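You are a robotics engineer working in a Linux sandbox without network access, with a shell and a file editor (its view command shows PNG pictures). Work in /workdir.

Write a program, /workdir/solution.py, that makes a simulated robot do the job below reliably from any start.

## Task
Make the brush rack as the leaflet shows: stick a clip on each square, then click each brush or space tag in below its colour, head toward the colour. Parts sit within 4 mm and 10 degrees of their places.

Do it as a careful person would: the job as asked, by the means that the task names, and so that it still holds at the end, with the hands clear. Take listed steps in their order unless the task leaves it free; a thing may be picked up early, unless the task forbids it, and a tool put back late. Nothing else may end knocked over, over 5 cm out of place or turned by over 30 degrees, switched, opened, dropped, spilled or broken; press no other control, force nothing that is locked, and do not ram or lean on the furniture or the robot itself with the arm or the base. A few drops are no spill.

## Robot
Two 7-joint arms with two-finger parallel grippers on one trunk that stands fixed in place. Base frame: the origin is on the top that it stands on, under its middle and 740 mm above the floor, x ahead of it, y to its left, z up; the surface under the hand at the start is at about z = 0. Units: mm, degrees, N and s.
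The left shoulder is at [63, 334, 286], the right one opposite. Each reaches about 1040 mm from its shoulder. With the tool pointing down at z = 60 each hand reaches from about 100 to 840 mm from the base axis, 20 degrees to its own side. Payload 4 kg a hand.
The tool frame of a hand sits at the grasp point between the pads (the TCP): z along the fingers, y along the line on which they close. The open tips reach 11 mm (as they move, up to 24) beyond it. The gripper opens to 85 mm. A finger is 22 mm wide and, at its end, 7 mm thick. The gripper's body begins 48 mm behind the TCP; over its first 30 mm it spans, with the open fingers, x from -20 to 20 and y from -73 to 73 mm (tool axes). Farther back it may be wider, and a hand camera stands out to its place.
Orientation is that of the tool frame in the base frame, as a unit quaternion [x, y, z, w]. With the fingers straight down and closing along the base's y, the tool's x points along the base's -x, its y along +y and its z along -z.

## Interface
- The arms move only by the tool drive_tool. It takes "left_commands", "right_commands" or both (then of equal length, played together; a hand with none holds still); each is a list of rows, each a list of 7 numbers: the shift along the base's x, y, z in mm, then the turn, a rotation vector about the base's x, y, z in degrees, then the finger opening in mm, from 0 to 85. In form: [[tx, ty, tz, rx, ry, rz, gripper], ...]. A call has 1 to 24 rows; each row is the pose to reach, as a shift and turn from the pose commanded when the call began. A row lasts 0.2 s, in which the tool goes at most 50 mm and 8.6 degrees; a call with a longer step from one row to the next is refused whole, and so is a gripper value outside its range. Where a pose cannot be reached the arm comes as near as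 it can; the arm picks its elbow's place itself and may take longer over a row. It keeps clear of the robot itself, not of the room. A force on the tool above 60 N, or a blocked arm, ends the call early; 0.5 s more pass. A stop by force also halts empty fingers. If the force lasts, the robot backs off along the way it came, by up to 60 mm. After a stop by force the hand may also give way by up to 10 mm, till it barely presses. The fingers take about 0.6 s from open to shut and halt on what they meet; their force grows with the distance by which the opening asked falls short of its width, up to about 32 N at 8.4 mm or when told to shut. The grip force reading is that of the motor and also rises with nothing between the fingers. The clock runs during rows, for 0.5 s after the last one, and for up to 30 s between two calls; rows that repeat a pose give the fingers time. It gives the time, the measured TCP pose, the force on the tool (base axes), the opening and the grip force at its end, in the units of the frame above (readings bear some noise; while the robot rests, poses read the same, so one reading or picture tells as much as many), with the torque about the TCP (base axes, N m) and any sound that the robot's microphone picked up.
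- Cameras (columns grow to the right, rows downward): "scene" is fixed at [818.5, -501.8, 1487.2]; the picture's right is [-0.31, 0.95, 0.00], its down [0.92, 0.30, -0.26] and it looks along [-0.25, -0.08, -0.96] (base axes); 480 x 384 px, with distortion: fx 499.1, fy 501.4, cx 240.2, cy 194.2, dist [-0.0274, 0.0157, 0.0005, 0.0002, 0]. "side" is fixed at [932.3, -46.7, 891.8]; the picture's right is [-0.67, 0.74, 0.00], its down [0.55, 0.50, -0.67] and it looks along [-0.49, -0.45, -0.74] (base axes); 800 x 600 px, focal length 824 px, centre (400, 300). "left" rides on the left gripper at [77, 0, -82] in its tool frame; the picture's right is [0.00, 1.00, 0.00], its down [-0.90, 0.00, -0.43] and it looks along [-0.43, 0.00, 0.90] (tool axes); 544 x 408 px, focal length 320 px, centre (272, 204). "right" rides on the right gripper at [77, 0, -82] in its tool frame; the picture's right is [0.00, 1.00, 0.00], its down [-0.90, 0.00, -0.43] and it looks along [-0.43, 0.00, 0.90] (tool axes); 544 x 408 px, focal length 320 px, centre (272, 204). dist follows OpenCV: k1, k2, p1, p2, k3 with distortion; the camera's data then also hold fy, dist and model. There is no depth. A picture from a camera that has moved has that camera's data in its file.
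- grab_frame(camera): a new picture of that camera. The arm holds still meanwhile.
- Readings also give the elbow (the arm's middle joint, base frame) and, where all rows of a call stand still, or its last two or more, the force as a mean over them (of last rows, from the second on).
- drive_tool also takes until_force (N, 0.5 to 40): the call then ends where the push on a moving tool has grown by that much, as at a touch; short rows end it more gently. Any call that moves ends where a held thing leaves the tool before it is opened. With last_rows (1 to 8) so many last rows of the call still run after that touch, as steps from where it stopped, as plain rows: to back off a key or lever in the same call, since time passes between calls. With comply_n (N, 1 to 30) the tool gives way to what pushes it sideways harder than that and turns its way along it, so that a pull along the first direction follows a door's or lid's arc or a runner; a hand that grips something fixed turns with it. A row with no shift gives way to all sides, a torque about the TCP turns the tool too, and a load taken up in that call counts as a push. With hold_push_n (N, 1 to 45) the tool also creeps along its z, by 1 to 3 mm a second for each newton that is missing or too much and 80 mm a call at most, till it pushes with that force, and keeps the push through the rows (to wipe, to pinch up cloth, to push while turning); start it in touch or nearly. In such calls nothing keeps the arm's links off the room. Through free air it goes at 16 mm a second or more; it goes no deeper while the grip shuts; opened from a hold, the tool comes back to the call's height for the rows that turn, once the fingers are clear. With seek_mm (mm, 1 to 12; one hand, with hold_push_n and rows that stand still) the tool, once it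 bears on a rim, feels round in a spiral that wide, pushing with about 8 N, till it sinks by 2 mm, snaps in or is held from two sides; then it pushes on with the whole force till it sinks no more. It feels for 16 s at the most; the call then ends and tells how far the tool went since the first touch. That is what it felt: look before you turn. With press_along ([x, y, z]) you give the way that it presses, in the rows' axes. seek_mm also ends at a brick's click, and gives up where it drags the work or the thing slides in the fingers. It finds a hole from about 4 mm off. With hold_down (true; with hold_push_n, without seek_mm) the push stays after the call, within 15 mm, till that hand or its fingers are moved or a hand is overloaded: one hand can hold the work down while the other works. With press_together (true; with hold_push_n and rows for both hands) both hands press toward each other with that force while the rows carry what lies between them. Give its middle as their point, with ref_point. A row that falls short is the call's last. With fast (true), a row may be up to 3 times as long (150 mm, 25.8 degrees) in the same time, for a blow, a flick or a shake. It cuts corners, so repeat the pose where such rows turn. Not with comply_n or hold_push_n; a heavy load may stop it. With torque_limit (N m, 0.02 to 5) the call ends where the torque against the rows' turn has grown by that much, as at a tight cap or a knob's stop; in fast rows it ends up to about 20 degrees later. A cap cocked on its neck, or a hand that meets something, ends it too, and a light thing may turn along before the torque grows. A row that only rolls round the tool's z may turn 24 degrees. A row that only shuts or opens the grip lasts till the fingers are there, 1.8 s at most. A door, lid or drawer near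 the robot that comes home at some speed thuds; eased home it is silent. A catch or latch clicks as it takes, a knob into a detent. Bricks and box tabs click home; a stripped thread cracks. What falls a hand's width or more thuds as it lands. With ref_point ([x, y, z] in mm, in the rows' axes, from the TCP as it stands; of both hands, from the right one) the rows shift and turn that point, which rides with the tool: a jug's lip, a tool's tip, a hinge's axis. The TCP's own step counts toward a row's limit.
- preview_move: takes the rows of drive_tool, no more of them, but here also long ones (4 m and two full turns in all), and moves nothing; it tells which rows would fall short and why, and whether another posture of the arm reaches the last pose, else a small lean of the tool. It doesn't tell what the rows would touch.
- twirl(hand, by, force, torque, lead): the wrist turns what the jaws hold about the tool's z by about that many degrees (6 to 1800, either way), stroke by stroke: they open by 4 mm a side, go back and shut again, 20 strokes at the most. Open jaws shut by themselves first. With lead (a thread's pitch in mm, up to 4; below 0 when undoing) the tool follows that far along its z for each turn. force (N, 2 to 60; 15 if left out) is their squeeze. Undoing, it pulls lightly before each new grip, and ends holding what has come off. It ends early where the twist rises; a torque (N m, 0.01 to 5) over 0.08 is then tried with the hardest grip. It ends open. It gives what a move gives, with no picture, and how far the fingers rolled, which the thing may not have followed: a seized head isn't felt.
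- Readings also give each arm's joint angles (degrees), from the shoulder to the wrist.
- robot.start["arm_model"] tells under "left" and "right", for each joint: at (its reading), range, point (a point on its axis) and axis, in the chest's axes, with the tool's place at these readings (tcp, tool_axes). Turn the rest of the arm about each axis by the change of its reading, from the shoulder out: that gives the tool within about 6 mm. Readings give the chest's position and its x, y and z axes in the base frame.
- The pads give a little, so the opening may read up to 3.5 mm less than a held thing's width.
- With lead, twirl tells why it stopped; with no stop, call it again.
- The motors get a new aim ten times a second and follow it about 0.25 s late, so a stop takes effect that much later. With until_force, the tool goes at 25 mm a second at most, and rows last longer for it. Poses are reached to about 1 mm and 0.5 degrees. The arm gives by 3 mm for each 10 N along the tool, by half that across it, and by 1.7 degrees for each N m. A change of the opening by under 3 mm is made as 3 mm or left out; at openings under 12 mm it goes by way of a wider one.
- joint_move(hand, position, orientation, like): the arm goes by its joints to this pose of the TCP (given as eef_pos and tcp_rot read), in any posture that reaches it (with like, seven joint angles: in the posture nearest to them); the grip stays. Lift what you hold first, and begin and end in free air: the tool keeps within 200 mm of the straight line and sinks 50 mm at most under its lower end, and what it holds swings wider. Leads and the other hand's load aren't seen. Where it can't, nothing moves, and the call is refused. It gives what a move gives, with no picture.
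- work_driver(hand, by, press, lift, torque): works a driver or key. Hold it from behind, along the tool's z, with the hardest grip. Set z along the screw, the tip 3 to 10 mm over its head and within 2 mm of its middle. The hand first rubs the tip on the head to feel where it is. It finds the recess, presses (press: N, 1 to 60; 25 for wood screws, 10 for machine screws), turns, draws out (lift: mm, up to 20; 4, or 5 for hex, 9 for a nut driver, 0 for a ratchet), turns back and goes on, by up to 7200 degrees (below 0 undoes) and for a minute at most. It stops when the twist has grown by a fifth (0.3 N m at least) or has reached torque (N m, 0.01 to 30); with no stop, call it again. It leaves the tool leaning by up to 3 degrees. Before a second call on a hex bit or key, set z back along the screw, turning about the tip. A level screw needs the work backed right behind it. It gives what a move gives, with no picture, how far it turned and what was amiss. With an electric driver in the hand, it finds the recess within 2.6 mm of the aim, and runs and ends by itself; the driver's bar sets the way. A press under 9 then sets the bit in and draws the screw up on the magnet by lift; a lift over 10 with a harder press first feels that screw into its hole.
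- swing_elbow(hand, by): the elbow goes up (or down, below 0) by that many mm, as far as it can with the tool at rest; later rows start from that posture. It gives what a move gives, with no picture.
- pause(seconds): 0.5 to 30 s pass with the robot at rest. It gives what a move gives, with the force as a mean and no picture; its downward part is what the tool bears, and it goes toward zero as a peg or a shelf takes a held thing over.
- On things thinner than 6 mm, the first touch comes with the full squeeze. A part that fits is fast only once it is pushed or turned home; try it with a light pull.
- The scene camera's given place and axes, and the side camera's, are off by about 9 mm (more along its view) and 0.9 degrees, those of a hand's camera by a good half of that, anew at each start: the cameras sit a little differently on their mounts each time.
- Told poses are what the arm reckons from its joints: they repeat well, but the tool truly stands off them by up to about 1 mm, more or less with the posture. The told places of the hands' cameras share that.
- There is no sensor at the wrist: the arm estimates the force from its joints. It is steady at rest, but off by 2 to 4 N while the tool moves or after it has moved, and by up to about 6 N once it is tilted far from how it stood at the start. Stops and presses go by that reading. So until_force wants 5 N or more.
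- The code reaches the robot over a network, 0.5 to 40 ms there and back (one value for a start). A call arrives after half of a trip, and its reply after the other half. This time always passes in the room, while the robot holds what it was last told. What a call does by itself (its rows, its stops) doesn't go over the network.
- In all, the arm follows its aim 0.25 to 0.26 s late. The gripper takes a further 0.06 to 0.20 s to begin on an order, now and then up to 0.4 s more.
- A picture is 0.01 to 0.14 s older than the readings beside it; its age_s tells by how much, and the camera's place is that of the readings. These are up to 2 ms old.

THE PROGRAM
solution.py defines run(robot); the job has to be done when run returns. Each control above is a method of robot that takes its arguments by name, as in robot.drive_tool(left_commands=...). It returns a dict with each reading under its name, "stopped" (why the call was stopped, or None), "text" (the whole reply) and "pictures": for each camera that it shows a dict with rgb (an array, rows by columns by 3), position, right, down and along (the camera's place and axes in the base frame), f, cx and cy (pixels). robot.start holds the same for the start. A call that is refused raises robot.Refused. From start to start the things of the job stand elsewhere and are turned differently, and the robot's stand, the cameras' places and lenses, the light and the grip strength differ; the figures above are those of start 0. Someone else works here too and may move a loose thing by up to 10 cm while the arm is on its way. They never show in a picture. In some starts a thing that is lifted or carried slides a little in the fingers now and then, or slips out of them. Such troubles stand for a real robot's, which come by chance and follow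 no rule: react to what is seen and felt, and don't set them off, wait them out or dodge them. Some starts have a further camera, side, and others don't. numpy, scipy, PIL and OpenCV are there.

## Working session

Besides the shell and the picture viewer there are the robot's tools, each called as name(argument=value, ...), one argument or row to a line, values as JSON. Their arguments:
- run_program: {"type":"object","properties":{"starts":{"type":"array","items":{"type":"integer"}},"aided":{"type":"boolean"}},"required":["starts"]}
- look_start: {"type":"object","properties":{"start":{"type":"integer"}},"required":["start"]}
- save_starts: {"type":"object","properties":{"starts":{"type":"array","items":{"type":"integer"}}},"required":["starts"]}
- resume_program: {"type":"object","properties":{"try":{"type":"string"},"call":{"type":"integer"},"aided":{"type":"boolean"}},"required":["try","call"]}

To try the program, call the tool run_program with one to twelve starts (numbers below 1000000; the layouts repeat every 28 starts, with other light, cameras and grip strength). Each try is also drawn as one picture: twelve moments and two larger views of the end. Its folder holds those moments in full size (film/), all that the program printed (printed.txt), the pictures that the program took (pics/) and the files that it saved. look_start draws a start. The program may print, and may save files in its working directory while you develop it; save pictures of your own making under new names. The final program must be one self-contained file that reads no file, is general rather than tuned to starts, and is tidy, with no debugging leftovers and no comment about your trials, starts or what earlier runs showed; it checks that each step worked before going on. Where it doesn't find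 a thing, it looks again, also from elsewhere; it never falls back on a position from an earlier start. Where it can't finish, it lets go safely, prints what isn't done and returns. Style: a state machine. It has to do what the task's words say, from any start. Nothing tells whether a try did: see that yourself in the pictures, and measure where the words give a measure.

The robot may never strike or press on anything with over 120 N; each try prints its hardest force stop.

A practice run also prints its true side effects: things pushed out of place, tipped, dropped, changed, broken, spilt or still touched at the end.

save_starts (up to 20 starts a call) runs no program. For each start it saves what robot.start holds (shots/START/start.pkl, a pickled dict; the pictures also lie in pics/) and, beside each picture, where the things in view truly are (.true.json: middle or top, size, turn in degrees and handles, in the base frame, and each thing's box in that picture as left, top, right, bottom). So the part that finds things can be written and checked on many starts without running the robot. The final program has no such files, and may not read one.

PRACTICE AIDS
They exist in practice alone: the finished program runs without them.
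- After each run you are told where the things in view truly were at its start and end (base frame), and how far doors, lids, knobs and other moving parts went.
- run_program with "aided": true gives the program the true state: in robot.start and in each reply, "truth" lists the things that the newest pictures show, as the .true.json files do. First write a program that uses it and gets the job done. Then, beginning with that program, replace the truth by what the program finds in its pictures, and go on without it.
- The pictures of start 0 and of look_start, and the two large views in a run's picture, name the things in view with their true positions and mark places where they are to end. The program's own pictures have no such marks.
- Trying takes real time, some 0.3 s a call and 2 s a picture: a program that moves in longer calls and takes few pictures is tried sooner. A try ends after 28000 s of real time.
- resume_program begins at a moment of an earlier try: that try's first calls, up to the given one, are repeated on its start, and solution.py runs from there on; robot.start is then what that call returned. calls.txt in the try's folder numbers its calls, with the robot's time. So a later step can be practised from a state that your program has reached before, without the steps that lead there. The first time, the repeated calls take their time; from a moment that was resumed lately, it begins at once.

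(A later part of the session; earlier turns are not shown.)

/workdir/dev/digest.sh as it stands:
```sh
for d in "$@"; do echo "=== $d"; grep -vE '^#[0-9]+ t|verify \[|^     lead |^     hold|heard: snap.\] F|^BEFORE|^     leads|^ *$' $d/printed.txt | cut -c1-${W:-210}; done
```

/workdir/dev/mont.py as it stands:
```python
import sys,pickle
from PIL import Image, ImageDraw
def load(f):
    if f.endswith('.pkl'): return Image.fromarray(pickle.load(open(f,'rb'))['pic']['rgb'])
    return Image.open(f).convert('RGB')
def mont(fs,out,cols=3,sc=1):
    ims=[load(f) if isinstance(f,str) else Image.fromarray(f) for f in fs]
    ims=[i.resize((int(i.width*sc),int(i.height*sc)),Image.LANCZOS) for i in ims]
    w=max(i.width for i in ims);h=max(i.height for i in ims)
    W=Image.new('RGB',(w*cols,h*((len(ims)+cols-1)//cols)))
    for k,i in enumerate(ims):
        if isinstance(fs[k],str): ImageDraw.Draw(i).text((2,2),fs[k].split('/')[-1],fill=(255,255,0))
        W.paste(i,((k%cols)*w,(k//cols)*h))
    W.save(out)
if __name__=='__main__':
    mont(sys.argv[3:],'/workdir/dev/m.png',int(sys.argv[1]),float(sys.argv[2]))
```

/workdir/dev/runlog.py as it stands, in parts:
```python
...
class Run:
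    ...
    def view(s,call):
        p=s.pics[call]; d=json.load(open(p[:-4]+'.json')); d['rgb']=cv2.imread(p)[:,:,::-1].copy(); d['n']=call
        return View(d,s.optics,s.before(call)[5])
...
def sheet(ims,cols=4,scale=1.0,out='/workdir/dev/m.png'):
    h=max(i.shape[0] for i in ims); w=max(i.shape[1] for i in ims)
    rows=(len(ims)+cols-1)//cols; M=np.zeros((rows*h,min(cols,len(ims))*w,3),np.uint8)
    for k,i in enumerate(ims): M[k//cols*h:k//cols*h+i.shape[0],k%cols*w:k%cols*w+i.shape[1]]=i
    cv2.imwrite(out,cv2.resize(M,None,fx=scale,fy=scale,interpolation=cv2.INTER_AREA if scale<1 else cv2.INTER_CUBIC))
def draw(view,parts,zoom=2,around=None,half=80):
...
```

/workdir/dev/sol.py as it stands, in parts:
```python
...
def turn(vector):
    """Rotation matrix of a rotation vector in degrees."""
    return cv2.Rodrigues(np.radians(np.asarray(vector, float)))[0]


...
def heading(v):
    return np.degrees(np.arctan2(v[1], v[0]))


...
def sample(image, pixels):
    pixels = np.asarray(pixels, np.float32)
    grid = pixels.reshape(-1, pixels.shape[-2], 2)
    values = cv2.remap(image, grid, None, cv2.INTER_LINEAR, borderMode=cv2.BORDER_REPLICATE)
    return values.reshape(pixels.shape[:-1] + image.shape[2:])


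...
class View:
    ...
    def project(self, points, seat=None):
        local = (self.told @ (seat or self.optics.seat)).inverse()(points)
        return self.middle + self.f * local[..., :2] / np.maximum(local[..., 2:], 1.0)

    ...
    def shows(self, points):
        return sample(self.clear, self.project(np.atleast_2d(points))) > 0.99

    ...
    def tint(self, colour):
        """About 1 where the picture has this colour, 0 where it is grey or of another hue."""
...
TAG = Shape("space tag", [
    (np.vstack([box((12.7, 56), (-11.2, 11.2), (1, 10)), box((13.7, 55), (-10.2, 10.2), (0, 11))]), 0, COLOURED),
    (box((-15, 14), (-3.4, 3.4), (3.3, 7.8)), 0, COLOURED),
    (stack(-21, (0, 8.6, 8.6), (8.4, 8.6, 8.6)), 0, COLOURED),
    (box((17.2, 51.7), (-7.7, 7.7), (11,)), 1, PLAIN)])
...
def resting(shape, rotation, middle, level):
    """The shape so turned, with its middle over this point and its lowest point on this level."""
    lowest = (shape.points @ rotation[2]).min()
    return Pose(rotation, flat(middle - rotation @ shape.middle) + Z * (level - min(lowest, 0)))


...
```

run_program(
  starts=[195,197,108,49,22,114,37,234],
  aided=true,
)

```text
start 195: the program ran to its end; ended at 1571 s after 970 calls; force stops 0; side effects: none; picture: runs/051_start195/film.png
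truly, at the start (base frame, mm): beaded brush frame middle [332.0, -650.0, 15.0], turned 90.0 degrees; adhesive brush clip middle [540.0, -789.0, 15.0], turned 33.0 degrees; adhesive brush clip middle [507.0, -859.0, 15.0], turned -78.0 degrees; adhesive brush clip middle [540.0, -637.0, 15.0], turned 33.0 degrees; adhesive brush clip middle [532.0, -440.0, 15.0], turned 178.0 degrees; adhesive brush clip middle [514.0, -396.0, 15.0], turned -142.0 degrees; adhesive brush clip middle [489.0, -674.0, 15.0], turned 99.0 degrees; adhesive brush clip middle [443.0, -391.0, 15.0], turned 161.0 degrees; adhesive brush clip middle [540.0, -686.0, 15.0], turned 133.0 degrees; ink brush middle [231.0, -271.0, 20.0], turned -83.0 degrees; space tag middle [468.0, -288.0, 14.0], turned -55.0 degrees; ink brush middle [190.0, -977.0, 16.0], turned -111.0 degrees; ink brush middle [193.0, -407.0, 16.0], turned -87.0 degrees; space tag middle [469.0, -973.0, 14.0], turned -51.0 degrees; ink brush middle [323.0, -1076.0, 20.0], turned 80.0 degrees; ink brush middle [305.0, -339.0, 20.0], turned 92.0 degrees
truly, at the end (base frame, mm): beaded brush frame middle [332.0, -651.0, 15.0], turned 90.0 degrees; adhesive brush clip middle [309.0, -808.0, 24.0], turned -90.0 degrees; adhesive brush clip middle [310.0, -628.0, 24.0], turned -90.0 degrees; adhesive brush clip middle [309.0, -765.0, 24.0], turned -90.0 degrees; adhesive brush clip middle [310.0, -584.0, 24.0], turned 90.0 degrees; adhesive brush clip middle [311.0, -495.0, 24.0], turned 90.0 degrees; adhesive brush clip middle [310.0, -538.0, 24.0], turned 90.0 degrees; adhesive brush clip middle [310.0, -675.0, 24.0], turned 90.0 degrees; adhesive brush clip middle [310.0, -719.0, 24.0], turned 90.0 degrees; ink brush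 middle [327.0, -809.0, 29.0], turned 88.0 degrees; space tag middle [323.0, -765.0, 23.0], turned 89.0 degrees; ink brush middle [328.0, -720.0, 29.0], turned 88.0 degrees; ink brush middle [328.0, -675.0, 29.0], turned 89.0 degrees; space tag middle [323.0, -628.0, 23.0], turned 89.0 degrees; ink brush middle [328.0, -584.0, 29.0], turned 90.0 degrees; ink brush middle [328.0, -538.0, 29.0], turned 90.0 degrees

start 197: the program ran to its end; ended at 1254 s after 823 calls; force stops 0; side effects: none; picture: runs/051_start197/film.png
truly, at the start (base frame, mm): beaded brush frame middle [332.0, -650.0, 15.0], turned 90.0 degrees; adhesive brush clip middle [558.0, -900.0, 11.0], turned -141.0 degrees; adhesive brush clip middle [541.0, -565.0, 15.0], turned -22.0 degrees; adhesive brush clip middle [519.0, -435.0, 15.0], turned -175.0 degrees; adhesive brush clip middle [559.0, -854.0, 11.0], turned -161.0 degrees; adhesive brush clip middle [477.0, -875.0, 15.0], turned -10.0 degrees; adhesive brush clip middle [507.0, -657.0, 15.0], turned 21.0 degrees; adhesive brush clip middle [500.0, -530.0, 15.0], turned 90.0 degrees; adhesive brush clip middle [405.0, -228.0, 15.0], turned -136.0 degrees; ink brush middle [290.0, -274.0, 20.0], turned 91.0 degrees; space tag middle [508.0, -299.0, 14.0], turned 128.0 degrees; ink brush middle [315.0, -961.0, 20.0], turned 88.0 degrees; ink brush middle [310.0, -401.0, 20.0], turned 88.0 degrees; space tag middle [464.0, -1002.0, 14.0], turned 56.0 degrees; ink brush middle [354.0, -1084.0, 16.0], turned 71.0 degrees; ink brush middle [305.0, -339.0, 20.0], turned 92.0 degrees
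truly, at the end (base frame, mm): beaded brush frame middle [333.0, -651.0, 15.0], turned 90.0 degrees; adhesive brush clip middle [311.0, -584.0, 24.0], turned 90.0 degrees; adhesive brush clip middle [310.0, -719.0, 24.0], turned -90.0 degrees; adhesive brush clip middle [310.0, -674.0, 24.0], turned 90.0 degrees; adhesive brush clip middle [310.0, -629.0, 24.0], turned 90.0 degrees; adhesive brush clip middle [311.0, -809.0, 24.0], turned -90.0 degrees; adhesive brush clip middle [311.0, -540.0, 24.0], turned -91.0 degrees; adhesive brush clip middle [310.0, -493.0, 24.0], turned 90.0 degrees; adhesive brush clip middle [311.0, -764.0, 24.0], turned 90.0 degrees; ink brush middle [329.0, -808.0, 29.0], turned 92.0 degrees; space tag middle [324.0, -764.0, 23.0], turned 89.0 degrees; ink brush middle [328.0, -720.0, 29.0], turned 89.0 degrees; ink brush middle [328.0, -675.0, 29.0], turned 89.0 degrees; space tag middle [324.0, -629.0, 23.0], turned 90.0 degrees; ink brush middle [328.0, -584.0, 29.0], turned 89.0 degrees; ink brush middle [328.0, -540.0, 29.0], turned 90.0 degrees

start 108: the program ran to its end; ended at 1442 s after 895 calls; force stops 0; side effects: none; picture: runs/051_start108/film.png
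truly, at the start (base frame, mm): beaded brush frame middle [332.0, -700.0, 15.0], turned 90.0 degrees; adhesive brush clip middle [447.0, -944.0, 15.0], turned 8.0 degrees; adhesive brush clip middle [530.0, -1076.0, 15.0], turned -101.0 degrees; adhesive brush clip middle [512.0, -736.0, 15.0], turned -63.0 degrees; adhesive brush clip middle [517.0, -475.0, 15.0], turned -57.0 degrees; adhesive brush clip middle [484.0, -679.0, 15.0], turned -110.0 degrees; adhesive brush clip middle [559.0, -347.0, 11.0], turned 75.0 degrees; adhesive brush clip middle [500.0, -614.0, 15.0], turned 50.0 degrees; adhesive brush clip middle [380.0, -282.0, 15.0], turned -136.0 degrees; ink brush middle [315.0, -331.0, 20.0], turned 87.0 degrees; space tag middle [466.0, -332.0, 14.0], turned 69.0 degrees; ink brush middle [171.0, -1028.0, 16.0], turned -90.0 degrees; ink brush middle [310.0, -451.0, 20.0], turned 88.0 degrees; space tag middle [506.0, -914.0, 14.0], turned 157.0 degrees; ink brush middle [209.0, -1118.0, 18.0], turned -48.0 degrees; ink brush middle [194.0, -344.0, 12.0], turned 1.0 degrees
truly, at the end (base frame, mm): beaded brush frame middle [333.0, -701.0, 15.0], turned 90.0 degrees; adhesive brush clip middle [311.0, -858.0, 24.0], turned -91.0 degrees; adhesive brush clip middle [311.0, -723.0, 24.0], turned -90.0 degrees; adhesive brush clip middle [311.0, -634.0, 24.0], turned -90.0 degrees; adhesive brush clip middle [311.0, -814.0, 24.0], turned -90.0 degrees; adhesive brush clip middle [311.0, -678.0, 24.0], turned -90.0 degrees; adhesive brush clip middle [311.0, -589.0, 24.0], turned -90.0 degrees; adhesive brush clip middle [311.0, -544.0, 24.0], turned -89.0 degrees; adhesive brush clip middle [311.0, -769.0, 24.0], turned 90.0 degrees; ink brush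 middle [329.0, -858.0, 29.0], turned 90.0 degrees; space tag middle [324.0, -814.0, 23.0], turned 91.0 degrees; ink brush middle [329.0, -769.0, 29.0], turned 89.0 degrees; ink brush middle [329.0, -723.0, 29.0], turned 89.0 degrees; space tag middle [324.0, -678.0, 23.0], turned 89.0 degrees; ink brush middle [328.0, -634.0, 29.0], turned 91.0 degrees; ink brush middle [329.0, -590.0, 29.0], turned 90.0 degrees

start 49: the program ran to its end; ended at 1865 s after 1070 calls; force stops 0; side effects: none; picture: runs/051_start49/film.png
truly, at the start (base frame, mm): beaded brush frame middle [330.0, -651.0, 15.0], turned 91.0 degrees; adhesive brush clip middle [452.0, -902.0, 15.0], turned 89.0 degrees; adhesive brush clip middle [557.0, -662.0, 11.0], turned 164.0 degrees; adhesive brush clip middle [480.0, -521.0, 15.0], turned 123.0 degrees; adhesive brush clip middle [425.0, -415.0, 15.0], turned 150.0 degrees; adhesive brush clip middle [480.0, -843.0, 15.0], turned 163.0 degrees; adhesive brush clip middle [505.0, -425.0, 15.0], turned 143.0 degrees; adhesive brush clip middle [530.0, -588.0, 15.0], turned -16.0 degrees; adhesive brush clip middle [549.0, -437.0, 12.0], turned -21.0 degrees; ink brush middle [316.0, -287.0, 20.0], turned -80.0 degrees; space tag middle [463.0, -310.0, 14.0], turned 140.0 degrees; ink brush middle [384.0, -948.0, 20.0], turned -96.0 degrees; ink brush middle [305.0, -402.0, 20.0], turned 89.0 degrees; space tag middle [374.0, -1089.0, 11.0], turned 74.0 degrees; ink brush middle [200.0, -1095.0, 6.0], turned -139.0 degrees; ink brush middle [300.0, -341.0, 20.0], turned 93.0 degrees
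truly, at the end (base frame, mm): beaded brush frame middle [331.0, -652.0, 15.0], turned 91.0 degrees; adhesive brush clip middle [310.0, -765.0, 24.0], turned 91.0 degrees; adhesive brush clip middle [307.0, -496.0, 24.0], turned 91.0 degrees; adhesive brush clip middle [308.0, -540.0, 24.0], turned 91.0 degrees; adhesive brush clip middle [310.0, -810.0, 24.0], turned 91.0 degrees; adhesive brush clip middle [309.0, -675.0, 24.0], turned 91.0 degrees; adhesive brush clip middle [310.0, -720.0, 24.0], turned 90.0 degrees; adhesive brush clip middle [308.0, -585.0, 24.0], turned -89.0 degrees; adhesive brush clip middle [308.0, -630.0, 24.0], turned -89.0 degrees; ink brush middle [328.0, -810.0, 29.0], turned 91.0 degrees; space tag middle [323.0, -765.0, 23.0], turned 90.0 degrees; ink brush middle [328.0, -720.0, 29.0], turned 90.0 degrees; ink brush middle [327.0, -674.0, 29.0], turned 92.0 degrees; space tag middle [321.0, -630.0, 23.0], turned 90.0 degrees; ink brush middle [326.0, -584.0, 29.0], turned 91.0 degrees; ink brush middle [325.0, -540.0, 29.0], turned 92.0 degrees

start 22: the program ran to its end; ended at 1357 s after 855 calls; force stops 0; side effects: none; picture: runs/051_start22/film.png
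truly, at the start (base frame, mm): beaded brush frame middle [326.0, -654.0, 15.0], turned 90.0 degrees; adhesive brush clip middle [532.0, -552.0, 15.0], turned 161.0 degrees; adhesive brush clip middle [313.0, -940.0, 15.0], turned -144.0 degrees; adhesive brush clip middle [550.0, -618.0, 11.0], turned 93.0 degrees; adhesive brush clip middle [496.0, -612.0, 15.0], turned 54.0 degrees; adhesive brush clip middle [504.0, -809.0, 15.0], turned -150.0 degrees; adhesive brush clip middle [543.0, -673.0, 13.0], turned 36.0 degrees; adhesive brush clip middle [552.0, -763.0, 10.0], turned 174.0 degrees; adhesive brush clip middle [369.0, -274.0, 15.0], turned -84.0 degrees; ink brush middle [442.0, -342.0, 20.0], turned -166.0 degrees; space tag middle [190.0, -348.0, 10.0], turned 179.0 degrees; ink brush middle [417.0, -1060.0, 20.0], turned 1.0 degrees; ink brush middle [303.0, -405.0, 20.0], turned 88.0 degrees; space tag middle [529.0, -978.0, 14.0], turned 166.0 degrees; ink brush middle [243.0, -1061.0, 20.0], turned -59.0 degrees; ink brush middle [298.0, -344.0, 20.0], turned 92.0 degrees
truly, at the end (base frame, mm): beaded brush frame middle [326.0, -655.0, 15.0], turned 90.0 degrees; adhesive brush clip middle [305.0, -723.0, 24.0], turned 90.0 degrees; adhesive brush clip middle [305.0, -813.0, 24.0], turned -90.0 degrees; adhesive brush clip middle [304.0, -678.0, 24.0], turned 90.0 degrees; adhesive brush clip middle [304.0, -498.0, 24.0], turned -89.0 degrees; adhesive brush clip middle [304.0, -543.0, 24.0], turned 90.0 degrees; adhesive brush clip middle [304.0, -587.0, 24.0], turned 90.0 degrees; adhesive brush clip middle [304.0, -633.0, 24.0], turned 90.0 degrees; adhesive brush clip middle [304.0, -767.0, 24.0], turned 90.0 degrees; ink brush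 middle [323.0, -812.0, 29.0], turned 91.0 degrees; space tag middle [318.0, -767.0, 23.0], turned 90.0 degrees; ink brush middle [322.0, -723.0, 29.0], turned 90.0 degrees; ink brush middle [322.0, -678.0, 29.0], turned 90.0 degrees; space tag middle [318.0, -633.0, 23.0], turned 90.0 degrees; ink brush middle [322.0, -587.0, 29.0], turned 90.0 degrees; ink brush middle [322.0, -543.0, 29.0], turned 90.0 degrees

start 114: the program ran to its end; ended at 1613 s after 999 calls; force stops 0; side effects: none; picture: runs/051_start114/film.png
truly, at the start (base frame, mm): beaded brush frame middle [332.0, -650.0, 15.0], turned 90.0 degrees; adhesive brush clip middle [535.0, -616.0, 15.0], turned 86.0 degrees; adhesive brush clip middle [459.0, -1031.0, 15.0], turned -124.0 degrees; adhesive brush clip middle [528.0, -687.0, 15.0], turned -175.0 degrees; adhesive brush clip middle [496.0, -538.0, 15.0], turned 108.0 degrees; adhesive brush clip middle [482.0, -768.0, 15.0], turned 98.0 degrees; adhesive brush clip middle [495.0, -826.0, 15.0], turned -155.0 degrees; adhesive brush clip middle [483.0, -433.0, 15.0], turned -54.0 degrees; adhesive brush clip middle [454.0, -375.0, 15.0], turned 99.0 degrees; ink brush middle [240.0, -228.0, 20.0], turned -95.0 degrees; space tag middle [563.0, -291.0, 6.0], turned -3.0 degrees; ink brush middle [339.0, -1083.0, 17.0], turned -107.0 degrees; ink brush middle [310.0, -401.0, 20.0], turned 88.0 degrees; space tag middle [522.0, -942.0, 14.0], turned -28.0 degrees; ink brush middle [234.0, -975.0, 18.0], turned 74.0 degrees; ink brush middle [305.0, -339.0, 20.0], turned 92.0 degrees
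truly, at the end (base frame, mm): beaded brush frame middle [332.0, -651.0, 15.0], turned 90.0 degrees; adhesive brush clip middle [311.0, -628.0, 24.0], turned 90.0 degrees; adhesive brush clip middle [311.0, -808.0, 24.0], turned -90.0 degrees; adhesive brush clip middle [310.0, -584.0, 24.0], turned 90.0 degrees; adhesive brush clip middle [311.0, -494.0, 24.0], turned 90.0 degrees; adhesive brush clip middle [310.0, -674.0, 24.0], turned 90.0 degrees; adhesive brush clip middle [311.0, -540.0, 24.0], turned 90.0 degrees; adhesive brush clip middle [310.0, -764.0, 24.0], turned -90.0 degrees; adhesive brush clip middle [310.0, -718.0, 24.0], turned 90.0 degrees; ink brush middle [328.0, -808.0, 29.0], turned 89.0 degrees; space tag middle [563.0, -291.0, 6.0], turned -3.0 degrees; ink brush middle [328.0, -719.0, 29.0], turned 89.0 degrees; ink brush middle [328.0, -673.0, 29.0], turned 90.0 degrees; space tag middle [324.0, -629.0, 23.0], turned 88.0 degrees; ink brush middle [328.0, -584.0, 29.0], turned 89.0 degrees; ink brush middle [328.0, -540.0, 29.0], turned 89.0 degrees

start 37: the program ran to its end; ended at 1299 s after 821 calls; force stops 0; side effects: none; picture: runs/051_start37/film.png
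truly, at the start (base frame, mm): beaded brush frame middle [332.0, -600.0, 15.0], turned 90.0 degrees; adhesive brush clip middle [481.0, -579.0, 15.0], turned -26.0 degrees; adhesive brush clip middle [536.0, -890.0, 15.0], turned -136.0 degrees; adhesive brush clip middle [544.0, -582.0, 15.0], turned -29.0 degrees; adhesive brush clip middle [556.0, -622.0, 11.0], turned -80.0 degrees; adhesive brush clip middle [557.0, -481.0, 11.0], turned -70.0 degrees; adhesive brush clip middle [517.0, -314.0, 15.0], turned 51.0 degrees; adhesive brush clip middle [469.0, -282.0, 15.0], turned -7.0 degrees; adhesive brush clip middle [507.0, -370.0, 15.0], turned 84.0 degrees; ink brush middle [315.0, -231.0, 20.0], turned 87.0 degrees; space tag middle [515.0, -229.0, 14.0], turned -100.0 degrees; ink brush middle [315.0, -911.0, 20.0], turned 88.0 degrees; ink brush middle [310.0, -351.0, 20.0], turned 88.0 degrees; space tag middle [510.0, -964.0, 14.0], turned -87.0 degrees; ink brush middle [289.0, -1025.0, 17.0], turned -137.0 degrees; ink brush middle [305.0, -289.0, 20.0], turned 92.0 degrees
truly, at the end (base frame, mm): beaded brush frame middle [333.0, -601.0, 15.0], turned 90.0 degrees; adhesive brush clip middle [312.0, -488.0, 24.0], turned -89.0 degrees; adhesive brush clip middle [312.0, -712.0, 24.0], turned 90.0 degrees; adhesive brush clip middle [311.0, -624.0, 24.0], turned -90.0 degrees; adhesive brush clip middle [312.0, -444.0, 24.0], turned -90.0 degrees; adhesive brush clip middle [312.0, -533.0, 24.0], turned -90.0 degrees; adhesive brush clip middle [312.0, -667.0, 24.0], turned -90.0 degrees; adhesive brush clip middle [312.0, -578.0, 24.0], turned -90.0 degrees; adhesive brush clip middle [312.0, -757.0, 24.0], turned -90.0 degrees; ink brush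 middle [329.0, -757.0, 29.0], turned 88.0 degrees; space tag middle [325.0, -712.0, 23.0], turned 91.0 degrees; ink brush middle [329.0, -667.0, 29.0], turned 91.0 degrees; ink brush middle [329.0, -623.0, 29.0], turned 92.0 degrees; space tag middle [325.0, -578.0, 23.0], turned 91.0 degrees; ink brush middle [329.0, -534.0, 29.0], turned 89.0 degrees; ink brush middle [329.0, -488.0, 29.0], turned 91.0 degrees

start 234: the program ran to its end; ended at 1409 s after 890 calls; force stops 0; side effects: none; picture: runs/051_start234/film.png
truly, at the start (base frame, mm): beaded brush frame middle [330.0, -655.0, 15.0], turned 90.0 degrees; adhesive brush clip middle [487.0, -916.0, 15.0], turned 4.0 degrees; adhesive brush clip middle [519.0, -1044.0, 15.0], turned -18.0 degrees; adhesive brush clip middle [479.0, -639.0, 15.0], turned -1.0 degrees; adhesive brush clip middle [422.0, -904.0, 15.0], turned 50.0 degrees; adhesive brush clip middle [506.0, -850.0, 15.0], turned 7.0 degrees; adhesive brush clip middle [481.0, -395.0, 15.0], turned 7.0 degrees; adhesive brush clip middle [511.0, -487.0, 15.0], turned 77.0 degrees; adhesive brush clip middle [557.0, -628.0, 11.0], turned -18.0 degrees; ink brush middle [312.0, -286.0, 20.0], turned 87.0 degrees; space tag middle [518.0, -303.0, 14.0], turned 166.0 degrees; ink brush middle [281.0, -915.0, 20.0], turned 109.0 degrees; ink brush middle [331.0, -412.0, 20.0], turned -78.0 degrees; space tag middle [494.0, -978.0, 14.0], turned 52.0 degrees; ink brush middle [304.0, -1024.0, 20.0], turned 93.0 degrees; ink brush middle [319.0, -332.0, 20.0], turned -86.0 degrees
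truly, at the end (base frame, mm): beaded brush frame middle [331.0, -656.0, 15.0], turned 90.0 degrees; adhesive brush clip middle [310.0, -814.0, 24.0], turned -90.0 degrees; adhesive brush clip middle [309.0, -724.0, 24.0], turned -90.0 degrees; adhesive brush clip middle [309.0, -500.0, 24.0], turned -90.0 degrees; adhesive brush clip middle [310.0, -769.0, 24.0], turned 91.0 degrees; adhesive brush clip middle [309.0, -634.0, 24.0], turned -89.0 degrees; adhesive brush clip middle [309.0, -679.0, 24.0], turned -90.0 degrees; adhesive brush clip middle [309.0, -589.0, 24.0], turned 90.0 degrees; adhesive brush clip middle [309.0, -544.0, 24.0], turned -89.0 degrees; ink brush middle [328.0, -814.0, 29.0], turned 90.0 degrees; space tag middle [323.0, -769.0, 23.0], turned 89.0 degrees; ink brush middle [327.0, -724.0, 29.0], turned 91.0 degrees; ink brush middle [327.0, -679.0, 29.0], turned 90.0 degrees; space tag middle [322.0, -634.0, 23.0], turned 91.0 degrees; ink brush middle [327.0, -589.0, 29.0], turned 90.0 degrees; ink brush middle [327.0, -544.0, 29.0], turned 91.0 degrees
```

```bash
cd /workdir && W=130 sh dev/digest.sh runs/051_* | grep -vE "SLID|SPENT|held thing left|^The rack" | uniq -c; grep -nE -A1 "\(1, 1\)|leads" runs/051_start114/printed.txt | cut -c1-200 | head -90; grep -nE -A1 "\(1, 1\)|leads" runs/050_start114/printed.txt | cut -c1-200 | head -30
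```

```text
      1 === runs/051_start108
      1 place, the clip of square 7: the part slipped out of the fingers
      1 SUMMARY calls 891 sim 1439 s real 1338 s mishaps 1 fitted 16
      1 AUDIT before n=15 bad=[]
      1 === runs/051_start114
      1 grasp, the brush or tag of square 1: the part isn't where it was
      3 grasp, the brush or tag of square 2: the part isn't where it was
      1 Not done: the brush or tag of square 2
      1 SUMMARY calls 995 sim 1610 s real 1460 s mishaps 4 fitted 15
      1 AUDIT before n=15 bad=[('tag', 12, 231.0, -22.5, 6.0, 267.0, 0)]
      1 === runs/051_start195
      1      #51 verify FAILED clip at [ 309.5 -809.4] head 178 tilt 0 z 17.0 s 1.00
      1 fasten, the clip of square 1: the part doesn't lie in its place
      2 place, the clip of square 1: the part slipped out of the fingers
      1 SUMMARY calls 966 sim 1568 s real 1525 s mishaps 3 fitted 16
      1 AUDIT before n=15 bad=[]
      1 === runs/051_start197
      1      #251 ["stopped in row 16 (right hand): the force on the tool changed by as much as was asked; the commanded pose now lies on 
      1 SUMMARY calls 819 sim 1250 s real 1164 s mishaps 0 fitted 16
      1 AUDIT before n=15 bad=[]
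      1 === runs/051_start22
      1 SUMMARY calls 851 sim 1354 s real 1252 s mishaps 0 fitted 16
      1 AUDIT before n=15 bad=[]
      1 === runs/051_start234
      1 grasp, the clip of square 4: the part slipped out of the fingers
      1 grasp, the brush or tag of square 1: the part isn't where it was
      1 place, the brush or tag of square 1: the part slipped out of the fingers
      1 SUMMARY calls 886 sim 1406 s real 1287 s mishaps 3 fitted 16
      1 AUDIT before n=15 bad=[]
      1 === runs/051_start37
      1 place, the clip of square 5: the part slipped out of the fingers
      1 SUMMARY calls 817 sim 1296 s real 1208 s mishaps 1 fitted 16
      1 AUDIT before n=15 bad=[]
      1 === runs/051_start49
      1 place, the clip of square 1: the part slipped out of the fingers
      1 place, the clip of square 2: the part slipped out of the fingers
      1      #386 ["stopped in row 16 (right hand): the force on the tool changed by as much as was asked; the commanded pose now lies on 
      1 place, the clip of square 8: the part slipped out of the fingers
      1 grasp, the brush or tag of square 1: the part isn't where it was
      1 place, the brush or tag of square 1: the part has turned in the fingers
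      1      #471 ["stopped in row 13 (right hand): the force on the tool changed by as much as was asked; the commanded pose now lies on 
      1      #490 ["stopped in row 15 (right hand): the force on the tool changed by as much as was asked; the commanded pose now lies on 
      1      #506 ["stopped in row 16 (right hand): the force on the tool changed by as much as was asked; the commanded pose now lies on 
      1      #700 ["stopped in row 16 (right hand): the force on the tool changed by as much as was asked; the commanded pose now lies on 
      1 grasp, the brush or tag of square 6: the fingers met something on their way down
      1      #712 ["stopped in row 15 (right hand): the force on the tool changed by as much as was asked; the commanded pose now lies on 
      1 grasp, the brush or tag of square 6: the fingers met something on their way down
      1      #789 ["stopped in row 15 (right hand): the force on the tool changed by as much as was asked; the commanded pose now lies on 
      1      #802 ["stopped in row 15 (right hand): the force on the tool changed by as much as was asked; the commanded pose now lies on 
      1 grasp, the brush or tag of square 7: the fingers met something on their way down
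      1      #815 ["stopped in row 14 (right hand): the force on the tool changed by as much as was asked; the commanded pose now lies on 
      1 grasp, the brush or tag of square 7: the fingers met something on their way down
      1 SUMMARY calls 1066 sim 1862 s real 1774 s mishaps 9 fitted 16
      1 AUDIT before n=15 bad=[]
4:     leads b0:0.97 s4:0.97 b6:0.97 b3:0.94 b5:0.94 b2:0.93 b7:0.90 s1:0.81 c:0.69 c:0.67 c:0.66 c:0.60 c:0.57 c:0.53 s1:0.52 s1:0.48 c:0.47 b1:0.46 s1:0.46 c:0.44 b1:0.42 c:0.27 c:0.25 c:0.23 c:0.23
5-#29 t66 INSPECT (0, None)
--
158:#682 t1074 INSPECT (1, 1)
159-     lead space tag at [ 561.2 -291.9] head -92 tilt 4 z 7.3 s 0.81 -> None | true tag [563.0, -291.0, 6.0] yaw -3.0 tilt 0
160:#690 t1086 INSPECT (1, 1)
161-     lead space tag at [ 563.2 -292.4] head -94 tilt 0 z 8.0 s 0.54 -> None | true tag [563.0, -291.0, 6.0] yaw -3.0 tilt 0
162:#703 t1108 INSPECT (1, 1)
163-     lead space tag at [  473.9 -1123.4] head 90 tilt 180 z 19.0 s 0.52 -> None | true tag [522.0, -942.0, 14.0] yaw -28.0 tilt 0
164:#717 t1133 INSPECT (1, 1)
165-     lead space tag at [  435.6 -1156.7] head -107 tilt 180 z 19.0 s 0.48 -> None | true tag [522.0, -942.0, 14.0] yaw -28.0 tilt 0
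166:#724 t1143 INSPECT (1, 1)
167-     lead brush at [  372.9 -1152.4] head 101 tilt 180 z 32.0 s 0.46 -> None | true tag [522.0, -942.0, 14.0] yaw -28.0 tilt 0
168:#730 t1151 INSPECT (1, 1)
169-     lead space tag at [  525.8 -1194.3] head 74 tilt 180 z 19.0 s 0.46 -> None | true tag [522.0, -942.0, 14.0] yaw -28.0 tilt 0
170:#736 t1161 INSPECT (1, 1)
171-     lead space tag at [ 563.2 -292.4] head -93 tilt 0 z 8.0 s 0.38 -> None | true tag [563.0, -291.0, 6.0] yaw -3.0 tilt 0
172:#743 t1173 INSPECT (1, 1)
173-     lead brush at [ 549.  -351.2] head -87 tilt 56 z 4.7 s 0.57 -> None | true tag [563.0, -291.0, 6.0] yaw -3.0 tilt 0
174:#748 t1183 INSPECT (1, 1)
175-     lead space tag at [ 562.7 -292.4] head -93 tilt 0 z 0.0 s 0.37 -> space tag at [ 565.2 -297.7] head -91 tilt 33 z 4.1 s 0.60 | true tag [563.0, -291.0, 6.0] yaw -3.0 tilt 0
176:#756 t1197 GRASP (1, 1)
177-     hold 3 rough [  1.  42.   0. 101.   0.  32.  -3.] room 99 lean 5 askew [ 0.1 -1.7] w 56.1 pred [ 561.3 -297.5   54.1] 33 | true tag [563.0, -291.0, 6.0] yaw -3.0 tilt 0
--
179:#760 t1206 RECOVER (1, 1)
180:#760 t1206 SEARCH (1, 1)
181:#763 t1210 INSPECT (1, 1)
182-     lead space tag at [ 563. -293.] head -93 tilt 0 z 8.0 s 0.39 -> None | true tag [563.0, -291.0, 6.0] yaw -3.0 tilt 0
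183:#767 t1216 INSPECT (1, 1)
184-     lead brush at [ 547.6 -352.3] head -87 tilt 59 z 2.8 s 0.57 -> None | true tag [563.0, -291.0, 6.0] yaw -3.0 tilt 0
185:#772 t1226 INSPECT (1, 1)
186-     lead space tag at [ 562.4 -292.6] head -93 tilt 0 z 0.0 s 0.37 -> space tag at [ 565.  -296.4] head -92 tilt 4 z 3.7 s 0.68 | true tag [563.0, -291.0, 6.0] yaw -3.0 tilt 0
187:#781 t1242 GRASP (1, 1)
188-     hold 0 rough [ 1. 48.  0. 88. -0. 49. 87.] room 101 lean 5 askew [ 0.  -1.7] w 34.3 pred [ 569.7 -296.6   64.1] 5 | true tag [563.0, -291.0, 6.0] yaw -3.0 tilt 0
--
190:#785 t1250 RECOVER (1, 1)
191:#785 t1250 SEARCH (1, 1)
192:#788 t1257 INSPECT (1, 1)
193-     lead space tag at [ 563.4 -292.7] head -93 tilt 0 z 8.0 s 0.39 -> None | true tag [563.0, -291.0, 6.0] yaw -3.0 tilt 0
194:#792 t1262 SURVEY (1, 1)
195:     leads s4:0.98 s1:0.68 s1:0.50 s1:0.47 b1:0.44 c:0.30 s1:0.28 c:0.27 c:0.25 c:0.24 c:0.23 c:0.23 c:0.23 c:0.23
196:#807 t1285 INSPECT (1, 1)
197-     lead space tag at [ 553.6 -792.2] head 86 tilt 179 z 19.0 s 0.68 -> None | true tag [522.0, -942.0, 14.0] yaw -28.0 tilt 0
198:#814 t1296 INSPECT (1, 1)
199-     lead space tag at [  521.4 -1079.8] head -160 tilt 90 z 19.2 s 0.56 -> None | true tag [522.0, -942.0, 14.0] yaw -28.0 tilt 0
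200:#820 t1305 INSPECT (1, 1)
201-     lead space tag at [  197.3 -1124.2] head 94 tilt 180 z 19.0 s 0.50 -> None | true clip [311.0, -808.0, 24.0] yaw -90.0 tilt 0
202:#824 t1311 INSPECT (1, 1)
203-     lead space tag at [  250.7 -1081.4] head 179 tilt 60 z -2.3 s 0.62 -> None | true clip [311.0, -808.0, 24.0] yaw -90.0 tilt 0
204:#830 t1320 INSPECT (1, 1)
205-     lead space tag at [  530.9 -1185.4] head -108 tilt 180 z 19.0 s 0.39 -> None | true tag [522.0, -942.0, 14.0] yaw -28.0 tilt 0
206:#836 t1330 SURVEY (1, 1)
207:     leads s4:1.00 s1:0.70 s1:0.62 s1:0.62 s1:0.61 s1:0.57 b1:0.55 s1:0.54 s1:0.52 b1:0.49 c:0.30 c:0.27 c:0.25 c:0.24 c:0.23 c:0.23 c:0.23 c:0.23
208:#859 t1367 INSPECT (1, 1)
209-     lead space tag at [ 548.8 -306.3] head 89 tilt 83 z 19.1 s 0.70 -> space tag at [ 570.8 -309.9] head 94 tilt 174 z 23.5 s 0.57 | true tag [563.0, -291.0, 6.0] yaw -3.0 tilt 0
210:#867 t1381 GRASP (1, 1)
211-     hold 4 rough [ 7. 69.  0. 45.  3. 96. -4.] room 106 lean 30 askew [0.2 0.4] w 55.1 pred [ 597.7 -303.9   63.1] 174 | true tag [563.0, -291.0, 6.0] yaw -3.0 tilt 0
--
213:#870 t1409 RECOVER (1, 1)
214:#870 t1409 SEARCH (1, 1)
215:#873 t1415 INSPECT (1, 1)
216-     lead space tag at [ 563.9 -292. ] head -94 tilt 0 z 8.0 s 0.26 -> None | true tag [563.0, -291.0, 6.0] yaw -3.0 tilt 0
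217:#884 t1434 SURVEY (1, 1)
218:     leads s4:1.00 s1:0.65 s1:0.60 c:0.30 c:0.27 c:0.25 c:0.24 c:0.23 c:0.23 c:0.23 c:0.23 s1:0.19
219:#899 t1456 INSPECT (1, 1)
220-     lead space tag at [  479.9 -1084.2] head -2 tilt 89 z 19.2 s 0.65 -> None | true tag [522.0, -942.0, 14.0] yaw -28.0 tilt 0
221:#906 t1470 INSPECT (1, 1)
222-     lead space tag at [  433.7 -1085. ] head -179 tilt 86 z 2.4 s 0.57 -> None | true tag [522.0, -942.0, 14.0] yaw -28.0 tilt 0
4:     leads b3:0.99 s4:0.98 b0:0.98 b6:0.97 b2:0.94 b5:0.94 b7:0.91 s1:0.83 c:0.71 c:0.67 c:0.66 c:0.60 c:0.58 c:0.52 c:0.49 c:0.49 b1:0.46 b1:0.44 c:0.26
5-#29 t70 INSPECT (0, None)
--
148:#663 t1046 INSPECT (1, 1)
149-     lead space tag at [ 561.1 -291.6] head -92 tilt 4 z 7.3 s 0.83 -> brush at [ 549.1 -351.3] head -88 tilt 56 z 5.4 s 0.57 | true tag [563.0, -291.0, 6.0] yaw -3.0 tilt 0
150:#669 t1056 INSPECT (1, 1)
151-     lead brush at [ 549.1 -351.3] head -88 tilt 56 z 5.4 s 0.57 -> space tag at [ 562.4 -292.4] head -93 tilt 0 z 0.0 s 0.73 | true tag [563.0, -291.0, 6.0] yaw -3.0 tilt 0
152:#674 t1066 INSPECT (1, 1)
153-     lead space tag at [ 562.4 -292.4] head -93 tilt 0 z 0.0 s 0.73 -> None | true tag [563.0, -291.0, 6.0] yaw -3.0 tilt 0
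154:#680 t1077 INSPECT (1, 1)
155-     lead space tag at [ 562.9 -292.4] head -93 tilt 0 z 8.0 s 0.53 -> brush at [ 551.  -350.8] head -87 tilt 59 z 7.9 s 0.58 | true tag [563.0, -291.0, 6.0] yaw -3.0 tilt 0
156:#684 t1083 INSPECT (1, 1)
157-     lead brush at [ 551.  -350.8] head -87 tilt 59 z 7.9 s 0.58 -> space tag at [ 562.5 -292.4] head -93 tilt 0 z 0.0 s 0.54 | true tag [563.0, -291.0, 6.0] yaw -3.0 tilt 0
158:#689 t1094 INSPECT (1, 1)
159-     lead space tag at [ 562.5 -292.4] head -93 tilt 0 z 0.0 s 0.54 -> None | true tag [563.0, -291.0, 6.0] yaw -3.0 tilt 0
160:#695 t1105 INSPECT (1, 1)
161-     lead space tag at [ 562.9 -292.4] head -93 tilt 0 z 8.0 s 0.37 -> None | true tag [563.0, -291.0, 6.0] yaw -3.0 tilt 0
162:#699 t1110 SURVEY (1, 1)
163:     leads s4:0.98 s1:0.52 s1:0.47 s1:0.46 c:0.35 s1:0.28 c:0.26 c:0.24 c:0.23
164:#714 t1134 INSPECT (1, 1)
165-     lead space tag at [  473.4 -1123.1] head 90 tilt 180 z 19.0 s 0.52 -> None | true tag [522.0, -942.0, 14.0] yaw -28.0 tilt 0
166:#724 t1151 INSPECT (1, 1)
167-     lead space tag at [  379.  -1171.9] head -108 tilt 180 z 19.0 s 0.47 -> None | true tag [522.0, -942.0, 14.0] yaw -28.0 tilt 0
168:#731 t1160 INSPECT (1, 1)
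169-     lead space tag at [  526.1 -1192.5] head 73 tilt 180 z 19.0 s 0.46 -> None | true tag [522.0, -942.0, 14.0] yaw -28.0 tilt 0
170:#737 t1170 INSPECT (1, 1)
171-     lead space tag at [ 561.1 -291.7] head -92 tilt 4 z 7.3 s 0.28 -> space tag at [ 562.6 -292.3] head -93 tilt 0 z 0.0 s 0.82 | true tag [563.0, -291.0, 6.0] yaw -3.0 tilt 0
172:#745 t1184 GRASP (1, 1)
173-     hold 4 rough [ 1. 68.  0. 50. -2. 92. -3.] room 99 lean 30 askew [0. 0.] w 42.8 pred [ 562.7 -292.3   66. ] 0 | true tag [563.0, -292.0, 65.0] yaw -3.0 tilt 0
174:#751 t1202 SET_ASIDE (1, 1)
```

```bash
cd /workdir/dev && python - <<'E'
from runlog import *
R=Run(51,114)
p=np.array([562.5,-292,6.]); ims=[]; col=R.colours[1]; print(col, np.linalg.norm(col), heading(col))
ks=[k for k in R.pics if (682<k<703 or 748<k<760 or 17<k<30) and R.view(k).shows(p).all()][:10]
pose=resting(TAG,turn(Z*-93),p,0)
for k in ks:
    v=R.view(k); a=draw(v,[],1,p,100); ims.append(a)
    tag=sample(v.chroma,v.project(pose([[-21,0,8.4],[0,0,7.8],[14.5,0,11]]))); wood=sample(v.chroma,v.project(pose([[0,12,0],[0,25,0],[30,16,0]])))
    print(k,'tag',np.linalg.norm(tag,axis=1),heading(tag.T),'wood',np.linalg.norm(wood,axis=1),heading(wood.T),sample(v.rgb,v.project(pose([[-21,0,8.4],[0,25,0]]))).round().tolist())
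for k in ks:
    v=R.view(k); t=(v.tint(col)*230).astype(np.uint8); im=np.dstack([t,t,t]); im[v.tint(col)>0.62,2]=0; v.picture['rgb']=im; ims.append(draw(v,[],1,p,100))
n=len(ks); order=[i for r in range(0,n,5) for o in (0,n) for i in range(o+r,o+min(r+5,n))]
sheet([ims[i] for i in order],5,1.3)
E
```

```text
[0.45 0.28] 0.53086346 31.448368
25 tag [0.59 0.56 0.54] [26.01 25.18 24.55] wood [0.21 0.1  0.07] [30.98 41.93  8.46] [[235.0, 141.0, 67.0], [189.0, 182.0, 166.0]]
27 tag [0.57 0.55 0.52] [28.86 28.49 23.58] wood [0.27 0.13 0.26] [33.96 37.17 32.3 ] [[239.0, 154.0, 75.0], [185.0, 173.0, 155.0]]
686 tag [0.48 0.44 0.53] [30.   31.24 27.19] wood [0.27 0.19 0.3 ] [35.03 42.9  34.46] [[237.0, 169.0, 100.0], [159.0, 148.0, 122.0]]
688 tag [0.55 0.5  0.54] [23.29 21.83 21.84] wood [0.25 0.26 0.19] [34.72 34.49 27.87] [[231.0, 139.0, 78.0], [147.0, 126.0, 99.0]]
690 tag [0.63 0.57 0.57] [25.98 25.77 25.15] wood [0.27 0.16 0.28] [34.51 39.68 33.56] [[232.0, 133.0, 56.0], [152.0, 141.0, 121.0]]
692 tag [0.58 0.41 0.54] [24.65 26.23 24.87] wood [0.28 0.2  0.3 ] [35.21 37.69 34.01] [[212.0, 124.0, 62.0], [126.0, 114.0, 94.0]]
695 tag [0.61 0.58 0.59] [24.58 23.53 22.83] wood [0.25 0.18 0.14] [33.7  37.28 22.27] [[211.0, 120.0, 55.0], [129.0, 117.0, 99.0]]
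698 tag [0.46 0.47 0.53] [23.45 24.45 22.79] wood [0.27 0.32 0.3 ] [35.32 36.52 34.94] [[233.0, 155.0, 103.0], [123.0, 104.0, 74.0]]
701 tag [0.56 0.48 0.45] [24.2  20.93 22.38] wood [0.26 0.28 0.2 ] [36.1  34.62 24.65] [[237.0, 142.0, 76.0], [133.0, 112.0, 86.0]]
750 tag [0.45 0.43 0.54] [27.25 28.51 22.91] wood [0.26 0.31 0.29] [35.38 35.41 34.3 ] [[238.0, 168.0, 108.0], [135.0, 114.0, 83.0]]
```

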